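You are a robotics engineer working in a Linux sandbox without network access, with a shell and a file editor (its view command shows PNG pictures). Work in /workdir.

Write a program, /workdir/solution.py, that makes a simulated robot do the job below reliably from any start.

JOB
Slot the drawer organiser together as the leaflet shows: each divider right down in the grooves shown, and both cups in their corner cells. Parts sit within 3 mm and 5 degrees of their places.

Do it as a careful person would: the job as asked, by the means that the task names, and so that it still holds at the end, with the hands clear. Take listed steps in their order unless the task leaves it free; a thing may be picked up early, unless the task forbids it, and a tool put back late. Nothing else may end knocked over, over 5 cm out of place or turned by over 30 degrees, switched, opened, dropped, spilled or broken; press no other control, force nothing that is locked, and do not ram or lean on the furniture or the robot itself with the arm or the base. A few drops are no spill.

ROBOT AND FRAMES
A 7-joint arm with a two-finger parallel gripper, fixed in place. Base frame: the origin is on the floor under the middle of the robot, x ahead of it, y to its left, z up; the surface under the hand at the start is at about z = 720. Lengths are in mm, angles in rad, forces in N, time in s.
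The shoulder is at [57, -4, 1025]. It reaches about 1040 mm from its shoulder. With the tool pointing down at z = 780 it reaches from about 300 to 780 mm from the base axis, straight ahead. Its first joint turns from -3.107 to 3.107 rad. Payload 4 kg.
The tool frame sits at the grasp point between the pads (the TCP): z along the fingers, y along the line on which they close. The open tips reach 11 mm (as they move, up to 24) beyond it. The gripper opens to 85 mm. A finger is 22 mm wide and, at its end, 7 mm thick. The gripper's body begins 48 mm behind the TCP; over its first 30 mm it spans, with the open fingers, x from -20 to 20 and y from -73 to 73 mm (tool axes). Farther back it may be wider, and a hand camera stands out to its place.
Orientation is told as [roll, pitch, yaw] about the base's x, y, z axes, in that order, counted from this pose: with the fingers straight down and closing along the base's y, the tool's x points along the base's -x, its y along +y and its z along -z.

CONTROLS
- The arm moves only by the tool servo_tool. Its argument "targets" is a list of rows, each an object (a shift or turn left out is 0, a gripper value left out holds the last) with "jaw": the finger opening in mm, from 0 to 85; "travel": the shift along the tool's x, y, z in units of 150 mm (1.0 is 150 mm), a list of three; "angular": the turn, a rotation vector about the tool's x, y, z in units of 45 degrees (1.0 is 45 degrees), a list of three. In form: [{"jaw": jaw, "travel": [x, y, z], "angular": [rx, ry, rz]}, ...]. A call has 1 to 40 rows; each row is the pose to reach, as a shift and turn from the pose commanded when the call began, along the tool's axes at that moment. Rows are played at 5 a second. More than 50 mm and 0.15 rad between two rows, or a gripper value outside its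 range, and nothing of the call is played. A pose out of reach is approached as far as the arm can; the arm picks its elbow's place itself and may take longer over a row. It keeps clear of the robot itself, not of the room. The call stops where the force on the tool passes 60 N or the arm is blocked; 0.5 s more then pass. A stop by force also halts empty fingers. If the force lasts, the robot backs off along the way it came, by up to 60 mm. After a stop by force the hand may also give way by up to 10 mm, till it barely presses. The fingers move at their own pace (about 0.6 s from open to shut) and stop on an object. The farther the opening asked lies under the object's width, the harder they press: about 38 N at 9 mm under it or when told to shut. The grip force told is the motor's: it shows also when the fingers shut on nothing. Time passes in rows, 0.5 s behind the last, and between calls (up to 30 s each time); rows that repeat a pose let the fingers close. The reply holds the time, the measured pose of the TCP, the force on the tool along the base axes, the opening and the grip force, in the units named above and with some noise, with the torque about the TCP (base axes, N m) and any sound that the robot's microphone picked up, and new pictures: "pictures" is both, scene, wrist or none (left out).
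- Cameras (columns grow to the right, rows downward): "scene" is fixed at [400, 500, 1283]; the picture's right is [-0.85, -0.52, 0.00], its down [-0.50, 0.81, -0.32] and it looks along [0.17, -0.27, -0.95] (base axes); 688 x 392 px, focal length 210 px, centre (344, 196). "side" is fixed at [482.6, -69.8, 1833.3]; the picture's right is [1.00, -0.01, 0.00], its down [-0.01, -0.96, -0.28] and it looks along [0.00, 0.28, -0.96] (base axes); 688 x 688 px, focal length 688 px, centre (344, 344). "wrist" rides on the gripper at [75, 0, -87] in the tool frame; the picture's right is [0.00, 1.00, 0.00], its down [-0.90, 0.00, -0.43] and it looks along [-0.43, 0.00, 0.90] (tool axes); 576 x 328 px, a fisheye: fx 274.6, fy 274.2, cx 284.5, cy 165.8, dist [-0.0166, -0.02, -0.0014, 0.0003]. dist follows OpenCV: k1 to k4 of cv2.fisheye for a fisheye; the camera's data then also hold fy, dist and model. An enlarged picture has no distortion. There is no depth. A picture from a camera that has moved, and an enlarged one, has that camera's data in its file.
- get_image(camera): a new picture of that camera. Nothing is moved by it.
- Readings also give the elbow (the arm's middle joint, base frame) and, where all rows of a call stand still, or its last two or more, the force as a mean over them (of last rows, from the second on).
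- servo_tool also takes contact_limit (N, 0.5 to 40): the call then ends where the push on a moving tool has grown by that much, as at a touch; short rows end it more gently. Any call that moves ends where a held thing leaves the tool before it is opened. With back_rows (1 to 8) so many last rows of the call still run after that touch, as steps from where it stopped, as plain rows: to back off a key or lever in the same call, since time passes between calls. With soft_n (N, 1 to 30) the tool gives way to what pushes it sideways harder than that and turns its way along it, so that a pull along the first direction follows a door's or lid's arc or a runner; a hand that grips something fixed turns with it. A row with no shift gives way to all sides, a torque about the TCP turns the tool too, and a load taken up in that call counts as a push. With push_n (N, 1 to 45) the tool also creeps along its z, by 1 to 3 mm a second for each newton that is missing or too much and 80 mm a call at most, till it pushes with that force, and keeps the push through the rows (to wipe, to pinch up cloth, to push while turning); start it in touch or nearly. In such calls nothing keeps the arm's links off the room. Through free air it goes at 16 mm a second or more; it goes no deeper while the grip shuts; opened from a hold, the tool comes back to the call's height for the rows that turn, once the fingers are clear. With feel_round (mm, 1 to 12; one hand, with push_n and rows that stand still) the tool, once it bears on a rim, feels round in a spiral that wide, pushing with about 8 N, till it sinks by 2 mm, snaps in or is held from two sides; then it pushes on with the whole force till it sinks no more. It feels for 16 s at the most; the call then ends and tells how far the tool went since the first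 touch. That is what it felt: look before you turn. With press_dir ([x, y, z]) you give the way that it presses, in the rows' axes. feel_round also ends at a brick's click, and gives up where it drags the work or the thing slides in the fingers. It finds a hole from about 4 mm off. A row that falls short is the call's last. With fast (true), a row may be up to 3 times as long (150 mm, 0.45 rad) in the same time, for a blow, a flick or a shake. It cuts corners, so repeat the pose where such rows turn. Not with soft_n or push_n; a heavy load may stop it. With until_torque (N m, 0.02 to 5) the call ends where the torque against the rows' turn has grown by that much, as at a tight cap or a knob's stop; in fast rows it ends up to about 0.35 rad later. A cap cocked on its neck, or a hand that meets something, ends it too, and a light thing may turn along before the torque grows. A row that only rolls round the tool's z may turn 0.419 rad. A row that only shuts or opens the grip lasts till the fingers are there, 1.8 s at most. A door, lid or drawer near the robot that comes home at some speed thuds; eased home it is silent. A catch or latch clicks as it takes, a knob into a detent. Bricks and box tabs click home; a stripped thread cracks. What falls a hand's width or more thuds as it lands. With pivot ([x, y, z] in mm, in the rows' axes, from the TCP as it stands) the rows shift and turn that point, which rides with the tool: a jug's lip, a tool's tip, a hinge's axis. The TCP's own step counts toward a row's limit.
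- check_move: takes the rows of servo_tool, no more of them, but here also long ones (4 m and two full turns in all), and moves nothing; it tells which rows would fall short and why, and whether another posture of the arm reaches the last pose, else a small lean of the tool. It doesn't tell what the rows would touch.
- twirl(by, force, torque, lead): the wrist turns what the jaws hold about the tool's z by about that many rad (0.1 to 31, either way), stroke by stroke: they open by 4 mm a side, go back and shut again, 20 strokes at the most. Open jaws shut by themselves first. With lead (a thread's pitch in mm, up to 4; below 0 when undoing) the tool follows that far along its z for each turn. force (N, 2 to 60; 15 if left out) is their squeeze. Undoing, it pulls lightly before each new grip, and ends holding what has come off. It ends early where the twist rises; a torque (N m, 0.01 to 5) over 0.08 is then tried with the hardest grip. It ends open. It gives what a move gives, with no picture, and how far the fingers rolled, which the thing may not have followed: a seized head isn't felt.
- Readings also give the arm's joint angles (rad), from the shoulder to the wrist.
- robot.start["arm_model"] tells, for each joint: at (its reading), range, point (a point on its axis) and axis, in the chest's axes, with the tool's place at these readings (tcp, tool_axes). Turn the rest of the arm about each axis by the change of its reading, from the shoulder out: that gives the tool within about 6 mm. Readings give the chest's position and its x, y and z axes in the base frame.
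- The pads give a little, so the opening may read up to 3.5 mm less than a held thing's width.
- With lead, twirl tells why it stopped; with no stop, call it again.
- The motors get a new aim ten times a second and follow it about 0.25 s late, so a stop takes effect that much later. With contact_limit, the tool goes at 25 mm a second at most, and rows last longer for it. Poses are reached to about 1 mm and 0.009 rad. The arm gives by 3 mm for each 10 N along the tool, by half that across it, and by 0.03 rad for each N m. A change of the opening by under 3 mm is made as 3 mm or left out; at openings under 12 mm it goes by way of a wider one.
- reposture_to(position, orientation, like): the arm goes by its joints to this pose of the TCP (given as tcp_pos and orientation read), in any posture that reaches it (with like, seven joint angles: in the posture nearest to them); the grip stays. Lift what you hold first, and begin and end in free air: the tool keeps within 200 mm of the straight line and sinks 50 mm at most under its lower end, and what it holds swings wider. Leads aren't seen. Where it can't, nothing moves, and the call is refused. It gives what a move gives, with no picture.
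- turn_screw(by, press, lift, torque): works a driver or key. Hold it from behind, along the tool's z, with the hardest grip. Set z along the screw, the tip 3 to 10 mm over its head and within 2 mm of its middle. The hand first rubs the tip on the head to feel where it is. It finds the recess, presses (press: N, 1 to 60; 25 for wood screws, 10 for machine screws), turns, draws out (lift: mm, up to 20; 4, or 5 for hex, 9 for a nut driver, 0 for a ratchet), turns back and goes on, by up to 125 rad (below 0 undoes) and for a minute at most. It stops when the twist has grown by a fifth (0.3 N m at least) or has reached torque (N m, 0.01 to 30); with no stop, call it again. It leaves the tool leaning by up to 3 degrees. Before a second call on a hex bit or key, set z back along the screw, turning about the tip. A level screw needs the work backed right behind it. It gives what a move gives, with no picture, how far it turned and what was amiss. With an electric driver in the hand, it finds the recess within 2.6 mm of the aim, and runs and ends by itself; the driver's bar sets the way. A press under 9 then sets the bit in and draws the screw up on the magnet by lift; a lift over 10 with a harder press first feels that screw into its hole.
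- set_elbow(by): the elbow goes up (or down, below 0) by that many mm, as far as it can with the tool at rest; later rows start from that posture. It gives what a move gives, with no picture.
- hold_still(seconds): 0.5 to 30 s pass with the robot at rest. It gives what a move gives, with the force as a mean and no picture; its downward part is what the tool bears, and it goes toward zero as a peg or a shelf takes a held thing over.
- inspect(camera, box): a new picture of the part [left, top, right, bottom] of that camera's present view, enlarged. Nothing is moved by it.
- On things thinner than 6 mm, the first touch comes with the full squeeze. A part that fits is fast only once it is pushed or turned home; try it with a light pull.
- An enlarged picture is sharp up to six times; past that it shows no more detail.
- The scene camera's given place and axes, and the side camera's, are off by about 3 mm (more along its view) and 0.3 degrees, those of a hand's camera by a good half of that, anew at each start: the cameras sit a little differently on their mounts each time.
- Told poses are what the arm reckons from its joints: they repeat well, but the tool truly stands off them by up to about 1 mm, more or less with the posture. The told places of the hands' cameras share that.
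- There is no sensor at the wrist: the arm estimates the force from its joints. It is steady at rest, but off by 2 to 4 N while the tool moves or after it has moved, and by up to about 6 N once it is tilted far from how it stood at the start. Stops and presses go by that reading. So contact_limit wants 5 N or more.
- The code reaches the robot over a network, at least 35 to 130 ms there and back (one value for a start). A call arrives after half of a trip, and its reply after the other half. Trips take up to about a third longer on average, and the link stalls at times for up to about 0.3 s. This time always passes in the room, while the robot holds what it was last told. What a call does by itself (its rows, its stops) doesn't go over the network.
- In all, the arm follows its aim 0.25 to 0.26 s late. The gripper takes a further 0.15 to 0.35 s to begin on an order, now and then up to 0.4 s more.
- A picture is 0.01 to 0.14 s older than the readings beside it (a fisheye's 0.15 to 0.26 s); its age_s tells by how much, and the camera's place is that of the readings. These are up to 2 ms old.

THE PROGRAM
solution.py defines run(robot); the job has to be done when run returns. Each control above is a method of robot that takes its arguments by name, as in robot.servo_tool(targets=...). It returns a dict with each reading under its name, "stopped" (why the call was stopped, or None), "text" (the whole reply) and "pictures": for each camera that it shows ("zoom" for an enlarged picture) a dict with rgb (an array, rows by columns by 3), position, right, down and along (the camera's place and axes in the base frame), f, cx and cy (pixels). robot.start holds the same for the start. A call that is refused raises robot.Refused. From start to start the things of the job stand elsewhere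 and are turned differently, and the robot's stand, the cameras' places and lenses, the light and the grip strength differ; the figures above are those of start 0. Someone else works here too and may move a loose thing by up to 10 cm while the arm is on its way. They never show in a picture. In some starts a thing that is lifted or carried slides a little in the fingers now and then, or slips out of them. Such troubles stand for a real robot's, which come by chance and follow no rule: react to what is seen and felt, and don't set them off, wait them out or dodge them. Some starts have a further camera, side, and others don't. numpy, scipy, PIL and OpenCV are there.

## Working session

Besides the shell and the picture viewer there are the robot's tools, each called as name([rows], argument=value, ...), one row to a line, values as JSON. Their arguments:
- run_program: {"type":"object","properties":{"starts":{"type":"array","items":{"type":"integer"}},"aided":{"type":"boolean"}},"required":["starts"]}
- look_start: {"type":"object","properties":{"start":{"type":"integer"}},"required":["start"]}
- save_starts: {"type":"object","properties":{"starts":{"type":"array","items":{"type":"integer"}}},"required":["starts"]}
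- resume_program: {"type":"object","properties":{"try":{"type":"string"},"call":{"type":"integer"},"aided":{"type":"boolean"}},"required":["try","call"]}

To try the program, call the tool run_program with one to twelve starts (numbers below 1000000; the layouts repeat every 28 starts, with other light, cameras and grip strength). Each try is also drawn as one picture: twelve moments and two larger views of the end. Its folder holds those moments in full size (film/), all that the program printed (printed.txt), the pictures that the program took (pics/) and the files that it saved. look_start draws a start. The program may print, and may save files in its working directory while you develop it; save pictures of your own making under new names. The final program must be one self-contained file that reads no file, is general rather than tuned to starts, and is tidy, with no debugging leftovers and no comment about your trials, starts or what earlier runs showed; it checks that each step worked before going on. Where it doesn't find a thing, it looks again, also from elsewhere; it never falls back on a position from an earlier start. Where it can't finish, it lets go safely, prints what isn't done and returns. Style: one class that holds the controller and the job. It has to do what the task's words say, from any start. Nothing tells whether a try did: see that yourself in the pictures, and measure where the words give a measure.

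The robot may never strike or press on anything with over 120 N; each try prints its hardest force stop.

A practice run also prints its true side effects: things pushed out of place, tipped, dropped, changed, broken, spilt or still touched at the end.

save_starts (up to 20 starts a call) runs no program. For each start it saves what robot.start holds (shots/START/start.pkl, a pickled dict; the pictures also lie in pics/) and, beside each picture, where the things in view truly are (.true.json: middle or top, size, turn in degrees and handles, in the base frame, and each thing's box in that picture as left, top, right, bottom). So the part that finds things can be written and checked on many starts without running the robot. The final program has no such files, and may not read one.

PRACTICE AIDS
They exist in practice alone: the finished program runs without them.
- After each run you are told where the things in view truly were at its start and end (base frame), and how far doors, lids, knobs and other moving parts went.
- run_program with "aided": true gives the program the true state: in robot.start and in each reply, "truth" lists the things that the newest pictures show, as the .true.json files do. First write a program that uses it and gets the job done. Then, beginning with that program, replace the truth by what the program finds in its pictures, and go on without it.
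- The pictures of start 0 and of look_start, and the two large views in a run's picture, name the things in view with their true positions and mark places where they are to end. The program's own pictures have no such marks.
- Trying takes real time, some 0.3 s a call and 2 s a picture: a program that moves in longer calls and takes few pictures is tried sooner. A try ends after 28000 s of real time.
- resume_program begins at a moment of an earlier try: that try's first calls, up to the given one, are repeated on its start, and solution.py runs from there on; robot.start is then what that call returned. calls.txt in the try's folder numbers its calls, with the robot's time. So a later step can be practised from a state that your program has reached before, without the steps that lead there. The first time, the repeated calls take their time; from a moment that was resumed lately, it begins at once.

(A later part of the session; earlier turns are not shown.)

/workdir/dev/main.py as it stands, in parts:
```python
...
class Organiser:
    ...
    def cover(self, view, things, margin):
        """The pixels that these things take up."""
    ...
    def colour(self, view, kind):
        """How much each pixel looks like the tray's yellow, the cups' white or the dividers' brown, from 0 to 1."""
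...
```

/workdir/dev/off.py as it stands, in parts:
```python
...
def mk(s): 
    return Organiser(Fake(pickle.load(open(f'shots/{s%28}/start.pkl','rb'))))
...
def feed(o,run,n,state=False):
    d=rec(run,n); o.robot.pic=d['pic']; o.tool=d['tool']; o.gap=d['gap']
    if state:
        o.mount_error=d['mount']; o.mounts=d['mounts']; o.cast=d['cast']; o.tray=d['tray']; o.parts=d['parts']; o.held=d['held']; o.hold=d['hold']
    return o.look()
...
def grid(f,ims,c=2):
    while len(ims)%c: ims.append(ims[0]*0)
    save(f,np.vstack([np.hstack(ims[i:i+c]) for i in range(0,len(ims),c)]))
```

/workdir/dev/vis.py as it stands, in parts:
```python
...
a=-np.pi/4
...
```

```bash
cd /workdir; sed -n 700,1060p dev/main.py
```

```text
                self.travel(self.viewpoint(np.clip(px, -430, 380), np.clip(py, -150, 60), 170, -QUARTER), jaw=85)
                views.append(self.observe())
            if self.seek(kind, views, self.missed):
                return
        raise RuntimeError(f'no {kind} was found')

    def forget(self, part):
        self.missed = (inv(self.tray.T) @ part.T)[:2, 3]
        self.parts = [other for other in self.parts if other is not part]

    # ------------------------------------------------------------------ planning

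    def seat(self, step):
        """The pose of a step's part when it is home, shifted as its loose neighbours stand."""
        def planned(kind, x, y, turn):
            return self.tray.T @ self.pose(x, y, self.FLOOR + self.SIZE[kind][2], rz=turn)

        T, shifts = planned(*step), []
        block = np.array([self.block(step[0])])
        for thing in [self.tray] + [part for part in self.parts if part.step]:
            points = self.models[thing.kind].edges.point
            ideal = self.carry(planned(*thing.step) if thing is not self.tray else thing.T, points)
            touching = self.inside(block, self.carry(inv(T), ideal), 2.5)
            if touching.any():
                shifts.append((self.carry(thing.T, points) - ideal)[touching].mean(0))
        return self.pose(*np.clip(np.mean(shifts, axis=0)[:2], -0.6, 0.6)) @ T

    def turns(self, kind):
        """The turns about the vertical that leave a part as it was."""
        return {'long': (0,), 'cup': (0, QUARTER, np.pi, -QUARTER)}.get(kind, (0, np.pi))

    def clearance(self, T, gap, but):
        """How near the hand comes to the board, the tray or any other part."""
        boxes = self.hand_boxes(gap)
        points = np.concatenate([self.carry(inv(T) @ thing.T, self.models[thing.kind].edges.point)
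                                 for thing in [self.tray] + self.parts if thing is not but])
        points = points[norm(points, axis=1) < 170][:, None]
        apart = norm(np.maximum(np.maximum(boxes[:, :, 0] - points, points - boxes[:, :, 1]), 0), axis=2)
        lowest = self.carry(T, np.concatenate([self.corners(box) for box in boxes]))[:, 2].min()
        return min(apart.min(initial=99), lowest - self.RIM - self.BOARD_TOP)

    def effort(self, T):
        """How awkward the pose is for the arm, counting the way up from it."""
        stretch = max(self.stretch(T), self.stretch(self.raised(T, 50)))
        if stretch > self.ARM_LENGTH or abs(self.wrist_angle(T)) > 2.75:
            return np.inf
        return 0.2 * self.wrist_angle(T) ** 2 + (max(stretch - 690, 400 - stretch, 0) / 30) ** 2

    def entering(self, kind, hold, seat, depth, along=0.0, across=0.0, rise=0.0):
        """The tool's pose that puts a part's camera end so deep under the rim, its other end higher by rise."""
        length, _, height = self.SIZE[kind]
        end = np.sign(hold[0, 0])
        corner = self.pose(end * length / 2, 0, -height)
        return (seat @ self.pose(end * along, across, -self.FLOOR - depth) @ corner
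                @ self.pose(ry=end * np.arcsin(rise / length)) @ inv(corner) @ inv(hold))

    def placing(self, step, hold):
        """The effort of putting a part that is held so into its seat, and the seat, turned to suit the arm."""
        kind, seat, choices = step[0], self.seat(step), []
        for turn in self.turns(kind):
            T = seat @ self.pose(rz=turn)
            slanted = self.entering(kind, hold, T, 10, rise=self.ENTRY[kind][0])
            choices.append((max(self.effort(T @ inv(hold)), self.effort(slanted)), T))
        return min(choices, key=lambda choice: choice[0])

    def can_seat(self, step):
        """True if the arm reaches the seat, and the hand has room there, with the part held as it is."""
        effort, seat = self.placing(step, self.hold)
        return effort < np.inf and self.clearance(seat @ inv(self.hold), self.gap, self.held) > 1

    def opening(self, kind):
        return self.SIZE[kind][1] + (30 if kind == 'cup' else 13)

    def grasps(self, kind, skewed):
        """Poses of the tool in a part's frame, each with its cost and whether the part can be seated so held."""
        shifts = {'long': (0, -25, 25, -50, 50), 'cross': (12, 0), 'short': (0, -10, 10), 'cup': (0,)}[kind]
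        leans = np.radians(np.arange(-72, 73, 4) if kind == 'cup' else np.arange(-28, 29, 4))
        skews = [(0, 0)]
        if skewed and kind == 'cup':
            skews = product((0, -0.15, 0.15), (0, -0.17, 0.17, -0.34, 0.34))
        elif skewed:
            skews = product((-0.08, 0.08, -0.15, 0.15), (0,))
        for (roll, yaw), turn, shift, lean in product(skews, self.turns('cup' if kind == 'cup' else 'short'), shifts, leans):
            final = kind != 'cup' or abs(lean) < 0.22
            for depth in ((21, 15, 11) if kind != 'cup' else (11,) if final else (30,)):
                grasp = (self.pose(z=11 * abs(np.sin(lean)) - depth, rz=turn + yaw) @ self.DOWN @ self.pose(shift, ry=lean)
                         @ self.pose(rx=roll) @ self.pose(z=-self.tip_length(self.SIZE[kind][1])))
                cost = 6 * (abs(lean) + abs(roll)) + 3 * abs(yaw) + abs(shift - shifts[0]) / 25
                yield cost + 3 * (not final) + (21 - depth) / 5 * (kind != 'cup'), grasp, final

    def plan_grasp(self, part, step):
        """The tool's pose in the part's frame for the grip that best suits the arm and the room, or None."""
        best = np.inf, None
        for skewed in (False, True):
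            choices = [(cost + self.effort(part.T @ grasp), grasp, final) for cost, grasp, final in self.grasps(part.kind, skewed)]
            for cost, grasp, final in sorted(choices, key=lambda choice: choice[0]):
                if cost >= best[0]:
                    break
                room = self.clearance(part.T @ grasp, self.opening(part.kind), part)
                cost += max(4 - room, 0) ** 2 / 2 + (self.placing(step, inv(grasp))[0] if final else 0)
                if room > 0.5 and cost < best[0]:
                    best = cost, grasp
            if best[0] < 12:
                break
        return best[1]

    # ------------------------------------------------------------------ handling

    def holding(self):
        """True while the fingers stand apart by the held part's thickness; else the part counts as lost."""
        if self.held and not -4 < self.gap - self.SIZE[self.held.kind][1] < (14 if self.held.kind == 'cup' else 2.5):
            self.held.T = self.tool @ self.hold
            self.forget(self.held)
            self.held = None
        return self.held is not None

    def shut_on(self, part, T):
        """Grips the part that stands at T, which as a rule turns it flat against the pads.  True if it is held."""
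        width = self.SIZE[part.kind][1]
        self.grip(max(width - 10, 0))
        self.held, self.hold = part, inv(self.drift @ self.tool) @ T
        if self.gap < width + 2.5:
            normal = self.hold[:3, np.abs(self.hold[1, :3]).argmax()]
            turn = np.cross(normal * np.sign(normal[1]), [0, 1, 0])
            self.hold = self.pose(0, 0, 0, *(turn / np.sinc(np.arcsin(norm(turn)) / np.pi))) @ self.hold
        self.hold[1, 3] = 0
        if not self.holding():
            self.grip(self.opening(part.kind))
        return self.holding()

    def lift(self):
        self.move(self.raised(self.tool, 18), step=6)

    def pick(self, step):
        """Takes the nearest part for the step, after a close look at it."""
        kind, seat = step[0], self.seat(step)
        loose = [part for part in self.parts if part.kind == kind and not part.step]
        if not loose:
            return self.search(kind)
        plans = [(part, self.plan_grasp(part, step)) for part in loose]
        plans = [(part, grasp) for part, grasp in plans if grasp is not None]
        if not plans:
            raise RuntimeError(f'there is no way to grip a {kind}')
        part, grasp = min(plans, key=lambda plan: norm(plan[0].T[:3, 3] - seat[:3, 3]) + 1000 * (1 + plan[1][2, 2]))
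        above = self.pose(z=50 if kind == 'cup' else 42)
        sigma = (3, 3, 2, 0.05, 0.05, 0.1) if kind == 'cup' else (2, 2, 0.3, 0.003, 0.003, 0.03)
        for _ in range(3):
            goal = self.told(part.T @ above @ grasp)
            if not self.travel(goal, jaw=self.opening(kind)):
                return
            if not self.refine(part, [self.observe()], sigma, (0, -4, 4)):
                return self.forget(part)
            grasp = self.plan_grasp(part, step)
            if grasp is None:
                return
            change = self.twist(inv(goal) @ self.told(part.T @ above @ grasp))
            if norm(change[:3]) < 8 and norm(change[3:]) < 0.12:
                break
        else:
            return
        top = self.told(part.T @ above @ grasp)
        if self.move(top) and self.feel(self.told(part.T @ grasp), 10):
            self.shut_on(part, part.T)
            self.first_hold = self.hold
            self.lift()
        else:
            self.move(top, step=15)

    def top_end(self, view, part):
        """How far the part's top, going out from the fingers, ends from where it should: at its first sharp step."""
        end, shifts = np.sign(self.hold[0, 0]), np.arange(-17, 15, 0.1)
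        strip = np.stack(np.meshgrid(end * (self.SIZE[part.kind][0] / 2 + shifts), np.linspace(-1.5, 1.5, 31), 0), axis=-1)
        pixels = self.project(view, self.carry(part.T, strip[:, :, 0])).astype(np.float32)
        profile = np.log(cv2.remap(view.sharp, pixels, None, cv2.INTER_LINEAR, borderMode=cv2.BORDER_REPLICATE).mean(0) + 10)
        step = norm(gaussian_filter1d(profile, 1.5, 0, order=1) - gaussian_filter1d(profile, 6, 0, order=1), axis=1)
        first = np.argmax(np.r_[step[:-1] > 0.028, True])
        return end * shifts[first + step[first:first + 10].argmax()]

    def fit_held(self, view):
        """Fits the held divider's top in an enlarged picture, and gives its shift along its length.

        The top tells height and pitch poorly, so these stay: a change in them shows as a shift or a poor fit."""
        part, close = self.held, self.look([179, 0, 389, 210])
        close.T = view.T
        part.T = start = self.drift @ view.tool @ self.hold
        fits = []
        for shift in range(-14, 15, 2) if part.kind == 'long' else [self.top_end(close, part)]:
            part.T = start @ self.pose(shift)
            self.fit([close], [(part, (1, 0.7, 1e-3, 1e-5, 1e-5, 0.003))], reaches=(3, 2, 1.5, 1.5))
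            fits.append((part.quality, part.T))
        part.quality, part.T = max(fits, key=lambda fit: fit[0])
        return (inv(start) @ part.T)[0, 3]

    def sight_held(self):
        """Measures how the part sits in the fingers and how the loose dividers stand.  False if it has slid."""
        view, part = self.observe(), self.held
        tool = self.drift @ view.tool
        part.T = tool @ self.hold
        self.fit([view], [(other, (0.2, 0.2, 0.02, 1e-4, 1e-4, 0.001)) for other in self.parts if other.step])
        if part.kind == 'cup':
            steady = self.refine(part, [view], (3, 3, 3, 0.05, 0.05, 0.04), (0, -4, 4))
        else:
            steady = abs(self.fit_held(view)) < 1.7 and part.quality > 0.52
        if steady:
            self.hold = inv(tool) @ part.T
        return steady

    def regrip(self, step):
        """Stands the divider on the tray's rim, lets it settle between loose fingers and grips it as at first."""
        kind, x, y, _ = step
        part, self.hold = self.held, self.first_hold
        wall = (0, np.sign(y) * 100) if kind == 'long' else (np.sign(x) * 176, 0)
        place = self.placing(step, self.hold)[1]
        place[:3, 3] = (self.tray.T @ self.pose(*wall, 40))[:3, 3]
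        if not (self.travel(self.told(self.raised(place, 45) @ inv(self.hold))) and self.holding()):
            return
        self.observe()
        self.move(self.told(self.raised(place, 40) @ inv(self.hold)), step=10)
        if self.feel(self.told(self.raised(place, -12) @ inv(self.hold)), 8) or not self.holding():
            return
        for _ in range(3):
            self.grip(self.SIZE[kind][1] + 4)
            self.move(self.told(place @ inv(self.first_hold)), step=6)
            if not self.shut_on(part, place):
                break
            shift = self.fit_held(self.observe())
            self.hold, place = self.hold @ self.pose(shift), place @ self.pose(shift)
            if abs(shift) < 2.5:
                break
        self.lift()

    def slanted(self, *place):
        return self.told(self.entering(self.held.kind, self.hold, *place))

    def heights(self, part, seat):
        """How far the part's lower corners stand above their places."""
        corners = self.corners(self.block(part.kind))
        return (self.carry(part.T, corners) - self.carry(seat, corners))[corners[:, 2] < 0, 2]

    def insert(self, step):
        """Lowers one end into its groove, then the other, pushes the part home and lets go.  False if it caught."""
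        rise, sway = self.ENTRY[step[0]]
        depth = -28
        for _ in range(5):
            goal = self.slanted(self.placing(step, self.hold)[1], depth, -1, 0, rise)
            if not (self.travel(goal) and self.holding() and self.sight_held()):
                return False
            seat = self.placing(step, self.hold)[1]
            change = self.twist(inv(self.tool) @ self.slanted(seat, depth, -1, 0, rise))
            if depth == -5 and norm(change[:3]) < 2 and norm(change[3:]) < 0.03:
                break
            depth = -5
        else:
            return False
        course = np.concatenate([np.linspace((-3, -1, rise), (5, -1, rise), 18),      # depth, along, rise
                                 np.linspace((5, -0.5, rise), (5, 0.8, 8), 6),
                                 np.linspace((5, 0.8, 7.5), (5, 0.8, 0), 18)])
        path = [self.slanted(seat, depth, along, across, rise) for (depth, along, rise), across
                in zip(course, sway * np.resize([0, 1, 1, 0, -1, -1], len(course)))]
        path += [self.slanted(seat, depth, 0.3) for depth in (6, 8, 10)]
        if self.play(path, contact_limit=25) and self.tool[2, 3] < path[-1][2, 3] + 5 and self.push_home(seat):
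            self.let_go()
            return True
        if self.holding():
            self.move(self.raised(self.tool, self.RIM + 10 - self.lowest(self.tool)), step=6)
        return False

    def push_home(self, seat):
        """Pushes the held part down to the floor, rocking it a little where it catches on the way."""
        for _ in range(3):
            self.feel(self.slanted(seat, -self.FLOOR + 4), 12)
            if not self.holding():
                return False
            left = self.heights(Record(kind=self.held.kind, T=self.drift @ self.tool @ self.hold), seat).mean()
            if left < 4.5:
                return True
            depth = -self.FLOOR - left + 1
            self.play([self.slanted(seat, depth, along, across) for along, across in
                       ((1.2, 0), (-1.2, 0), (0, 1.2), (0, -1.2), (0, 0)) for _ in range(2)], contact_limit=25)
        return False

    def let_go(self):
        self.held.T = self.drift @ self.tool @ self.hold
        self.held = None
        self.grip(self.gap + 11)
        self.move(self.raised(self.tool, self.RIM + 25 - self.lowest(self.tool)), step=12)

    def set_down(self):
        """Stands the held part on a free spot of the board, to take it anew."""
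        part, choices = self.held, []
        for (x, y), turn in product(self.FREE_SPOTS, np.arange(24) * np.pi / 12):
            T = self.tray.T @ self.pose(x, y, self.BOARD_TOP + self.SIZE[part.kind][2], rz=turn)
            if all(norm(T[:2, 3] - other.T[:2, 3]) > 90 for other in self.parts if other is not part):
                choices.append((self.effort(T @ inv(self.hold)) + min(self.stretch(T @ self.DOWN) / 50, 99), T))
        for cost, T in sorted(choices, key=lambda choice: choice[0]):
            if cost < np.inf and self.clearance(T @ inv(self.hold), self.opening(part.kind), part) > 3:
                break
        else:
            raise RuntimeError('there is no free spot on the board')
        if self.travel(self.told(self.raised(T, 25) @ inv(self.hold))) and self.holding() and self.sight_held():
            self.move(self.told(self.raised(T, 12) @ inv(self.hold)), step=10)
            self.feel(self.told(self.raised(T, -2) @ inv(self.hold)), 8)
            self.let_go()

    def at_home(self, part, step, views):
        """True if the views show the part right down in its seat."""
        before, seat = part.T, self.seat(step)
        part.T = seat
        self.fit(views, [(part, (0.7, 0.5, 2, 0.005, 0.02, 0.005))])
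        if part.quality > 0.5 and self.colour_share(part, views) > 0.6 and np.abs(self.heights(part, seat)).max() < 3:
            return True
        part.T = before
        return False

    def seated(self, part, step):
        """Looks at a part that was let go, if need be from several sides; if it is home, it counts as placed."""
        _, x, y, _ = step
        views = []
        for dx, dy in ((-45 * (part.kind != 'long'), 0), (45, 0), (-90, 30)):
            self.travel(self.viewpoint(x + dx, y / 2 + dy, 100, -QUARTER), jaw=85)
            views.append(self.observe())
            if self.at_home(part, step, views[-1:]) or self.at_home(part, step, views):
                part.step = step
                return True
        if not self.refine(part, views, (2, 2, 6, 0.03, 0.1, 0.02)):
            self.forget(part)
        return False

    # ------------------------------------------------------------------ the job

    def carry_out(self, step):
        for _ in range(16):
            part = self.held
            if not self.holding():
                self.pick(step)
            elif part.kind == 'cup' and not self.can_seat(step):
                self.set_down()
            elif self.insert(step):
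                if self.seated(part, step):
                    return
            elif self.holding() and part.kind != 'cup':
                self.regrip(step)
        raise RuntimeError(f'a {step[0]} would not go into its place')

    def work(self):
        self.find_tray()
        self.survey()
        for step in self.PLAN:
            self.carry_out(step)
        self.travel(self.viewpoint(0, 0, 200, -QUARTER))
```

```bash
cd /workdir; cat dev/hooks.py; cat dev/mk.sh; cat dev/off.py; cat dev/ed.py
```

```text
# ---- dev hooks ----
import pickle, time, traceback
np.set_printoptions(suppress=True, linewidth=200, precision=2)
DATA = True
LOG = open('log.txt', 'w')
def log(*a): print(*a, file=LOG, flush=True)
def say(*a): print(*a); log(*a)
def hfmt(h):
    if h[0, 0] < 0: h = h @ Organiser.pose(rz=np.pi)
    return fmt(Organiser.twist(h @ Organiser.pose(rx=np.pi)))
def fmt(t): return '[%.1f %.1f %.1f | %.1f %.1f %.2f]' % (*t[:3], *np.degrees(t[3:]))
class Counter:
    def __init__(s, r): s.r = r; s.n = 0; s.start = r.start; s.Refused = r.Refused; s.truth = None
    def __getattr__(s, k):
        f = getattr(s.r, k)
        def g(**kw):
            s.n += 1; r = f(**kw); s.truth = r.get('truth'); return r
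        return g
class Dev(Organiser):
    n = 0
    def rel(self, T): return fmt(self.twist(inv(self.tray.T) @ T)) if self.tray else fmt(self.twist(T))
    def look(self, box=None):
        v = super().look(box); self.n += 1; v.n = self.n
        pickle.dump(dict(pic=v.lens, tool=self.tool, gap=self.gap, mount=self.mount_error, mounts=self.mounts, cast=self.cast, tray=self.tray, parts=self.parts,
                         held=self.held, hold=self.hold, joints=self.reply['joint angles'], box=box, call=self.robot.n, truth=self.robot.truth, drift=self.drift), open('v%03d.pkl' % self.n, 'wb'))
        return v
    def observe(self):
        v = super().observe()
        log('  view', v.n, 'call', self.robot.n, 'tool', self.rel(v.tool @ self.DOWN), 'trayq %.2f/%d' % (self.tray.quality, self.tray.seen), 'drift', fmt(self.twist(inv(v.tool) @ self.drift @ v.tool)))
        return v
    def play(self, path, jaw=None, **o):
        ok = super().play(path, jaw, **o); r = self.reply
        e = self.twist(inv(path[-1]) @ self.tool)
        if not ok or o or norm(e[:3]) > 1.5 or norm(e[3:]) > 0.02:
            log('    play', self.robot.n, len(path), o, 'stop:', r['stopped'] and r['stopped'][:40], 'F', r['wrist_force'], 'gap', r['finger_gap'], 'err', fmt(e), 'q', np.round(r['joint angles'], 1) if not o else '')
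        if r['stopped'] and not o: say('STOP', self.robot.n, r['stopped'])
        if 'sound' in r['text'] or 'heard' in r['text']: say('SOUND', self.robot.n, [l for l in r['text'].split('\n') if 'sound' in l or 'heard' in l])
        return ok
    def refine(self, part, views, sigma, shifts=(0,)):
        ok = super().refine(part, views, sigma, shifts)
        if len(views) <= 2: log('    refine', part.kind, ok, 'q %.2f/%d col %.2f' % (part.quality, part.seen, self.colour_share(part, views)), self.rel(part.T), hfmt(inv(self.drift @ self.tool) @ part.T) if part is self.held else '')
        return ok
    def sight_held(self):
        old = self.hold; ok = super().sight_held(); log('    hold', ok, 'change', fmt(self.twist(inv(old) @ self.hold)), 'now', hfmt(self.hold))
        if not ok: say('SLID', self.n, self.held.kind, self.last)
        return ok
    def fit_held(self, view):
        s = super().fit_held(view); log('    fit_held %d q %.2f shift %.1f' % (self.n, self.held.quality, s)); self.last = '%.2f %.1f' % (self.held.quality, s); return s
    def at_home(self, part, step, views):
        ok = super().at_home(part, step, views); log('    at_home', ok, 'q %.2f col %.2f' % (part.quality, self.colour_share(part, views)), self.heights(part, self.seat(step)))
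        if not ok and len(views) > 1: say('nothome', step[:3], self.n)
        return ok
    last = None
    def unwind(self, b):
        if self.tray: say('UNWIND', self.robot.n, np.round(self.reply['joint angles'], 1))
        super().unwind(b)
    def pick(self, step):
        log('pick', step, 'call', self.robot.n); super().pick(step); log('  picked', bool(self.held), self.gap, hfmt(self.hold))
        if not self.held: say('NOPICK', step[:3], self.n)
    def regrip(self, step):
        log('REGRIP', step[:3], 'call', self.robot.n, hfmt(self.hold)); super().regrip(step); log('  regripped', hfmt(self.hold))
    def push_home(self, seat):
        ok = super().push_home(seat)
        if self.held: log('    home', ok, self.heights(Record(kind=self.held.kind, T=self.drift @ self.tool @ self.hold), seat), 'seat', self.rel(seat))
        return ok
    def forget(self, part): say('FORGET', part.kind, self.rel(part.T), 'view', self.n, 'call', self.robot.n); super().forget(part)
    fails = 0
    def insert(self, step):
        log('insert', step, 'call', self.robot.n); ok = super().insert(step)
        if not ok: say('NOINSERT', step[:3], 'view', self.n, 'call', self.robot.n); self.fails += 1
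        if self.fails > 7: raise RuntimeError('dev: too many')
        return ok
    def set_down(self): say('setdown', self.robot.n); super().set_down()
    def seek(self, kind, views, near):
        p = super().seek(kind, views, near); log('seek', kind, near, p and (self.rel(p.T), round(p.quality, 2))); return p
    def seated(self, part, step):
        ok = super().seated(part, step); log('  seated', ok, self.heights(part, self.seat(step)))
        if not ok: say('NOTSEATED', step[:3], self.n)
        return ok
    def survey(self):
        super().survey(); log('tray', self.twist(self.tray.T), round(self.tray.quality, 2), 'mount', self.twist(self.mount_error) * [1, 1, 1, 1e3, 1e3, 1e3], 'cast', self.cast)
        log(' '.join('%s%.2f' % (p.kind[0], p.quality) for p in self.parts), len(self.parts))
def run(robot):
    o = Dev(Counter(robot)); t = time.time()
    try: o.work()
    except Exception: say(*traceback.format_exc().strip().split('\n')[-1:]); log(traceback.format_exc())
    say('placed', sum(bool(p.step) for p in o.parts), 'views', o.n, 'real', round(time.time() - t))
#!/bin/sh
cd /workdir && cat dev/main.py dev/${1:-hooks}.py > solution.py && python -m py_compile solution.py && echo built
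import sys,time,pickle,glob; sys.path.insert(0,'dev')
from main import *
from col import centre
from vis import save
np.set_printoptions(suppress=True, linewidth=200, precision=2)
TR=lambda s: Organiser.pose(*centre(s%28)[:2],777,rz=-np.pi/4)
class Fake:
    def __init__(s,start): s.start=start
    def get_image(s,camera): return {'pictures':{'wrist':s.pic}}
def mk(s): 
    return Organiser(Fake(pickle.load(open(f'shots/{s%28}/start.pkl','rb'))))
def rec(run,n): return pickle.load(open(f'runs/{run}/v{n:03d}.pkl','rb'))
def feed(o,run,n,state=False):
    d=rec(run,n); o.robot.pic=d['pic']; o.tool=d['tool']; o.gap=d['gap']
    if state:
        o.mount_error=d['mount']; o.mounts=d['mounts']; o.cast=d['cast']; o.tray=d['tray']; o.parts=d['parts']; o.held=d['held']; o.hold=d['hold']
    return o.look()
def rel(o,T):
    t = o.twist(inv(o.tray.T) @ T); return '[%.1f %.1f %.1f | %.1f %.1f %.2f]' % (*t[:3], *np.degrees(t[3:]))
def draw(o,view,things,k=1.5,box=None):
    im=np.asarray(view.lens['rgb']).copy(); im[view.usable==0]=im[view.usable==0]//4*3+np.uint8([0,0,40])
    im=cv2.resize(im,None,fx=k,fy=k,interpolation=cv2.INTER_CUBIC)
    for t in things:
        ch=o.in_sight(view,t); q=(o.project(view,o.carry(t.T,o.models[t.kind].edges.point[ch]))+.5)*k-.5
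        for x,y in np.rint(q).astype(int):
            if k>=3: cv2.circle(im,(int(x),int(y)),1,(0,255,255),-1)
            else: im[y,x]=(0,255,255)
    if box: im=im[int(box[1]*k):int(box[3]*k),int(box[0]*k):int(box[2]*k)]
    return im
def grid(f,ims,c=2):
    while len(ims)%c: ims.append(ims[0]*0)
    save(f,np.vstack([np.hstack(ims[i:i+c]) for i in range(0,len(ims),c)]))
class Ed:
    def __init__(e,f='dev/main.py'): e.f=f; e.s=open(f).read()
    def sub(e,a,b,new):
        i=e.s.index(a); j=e.s.index(b,i); e.s=e.s[:i]+new+e.s[j:]
    def rep(e,a,b):
        assert e.s.count(a)==1,(a,e.s.count(a)); e.s=e.s.replace(a,b)
    def save(e): open(e.f,'w').write(e.s)
```

```bash
cd /workdir; export OMP_NUM_THREADS=1 OPENBLAS_NUM_THREADS=1
cat > dev/d1.py <<'E'
from off import *
ims=[]
for run,s,ns in (('017_start146',146,(70,71)),('017_start155',155,(21,24))):
    o=mk(s)
    for n in ns:
        v=feed(o,run,n,True)
        c=o.colour(v,'short')*~o.cover(v,o.parts,2)*v.usable
        ims+= [np.asarray(v.lens['rgb']), np.repeat((c*255).astype(np.uint8)[...,None],3,2)]
grid('/tmp/a.png',ims,2)
E
PYTHONPATH=dev python dev/d1.py
```

```text
Traceback (most recent call last):
  File "/workdir/dev/d1.py", line 1, in <module>
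    from off import *
  File "/workdir/dev/off.py", line 2, in <module>
    from main import *
  File "/workdir/dev/main.py", line 9, in <module>
    import cv2
ModuleNotFoundError: No module named 'cv2'
```

View /tmp/a.png

```text
The path /tmp/a.png does not exist. Please provide a valid path.
```

```bash
cd /workdir; echo $PYTHONPATH; export OMP_NUM_THREADS=1 OPENBLAS_NUM_THREADS=1; python dev/d1.py
```

```text
(no output)
```

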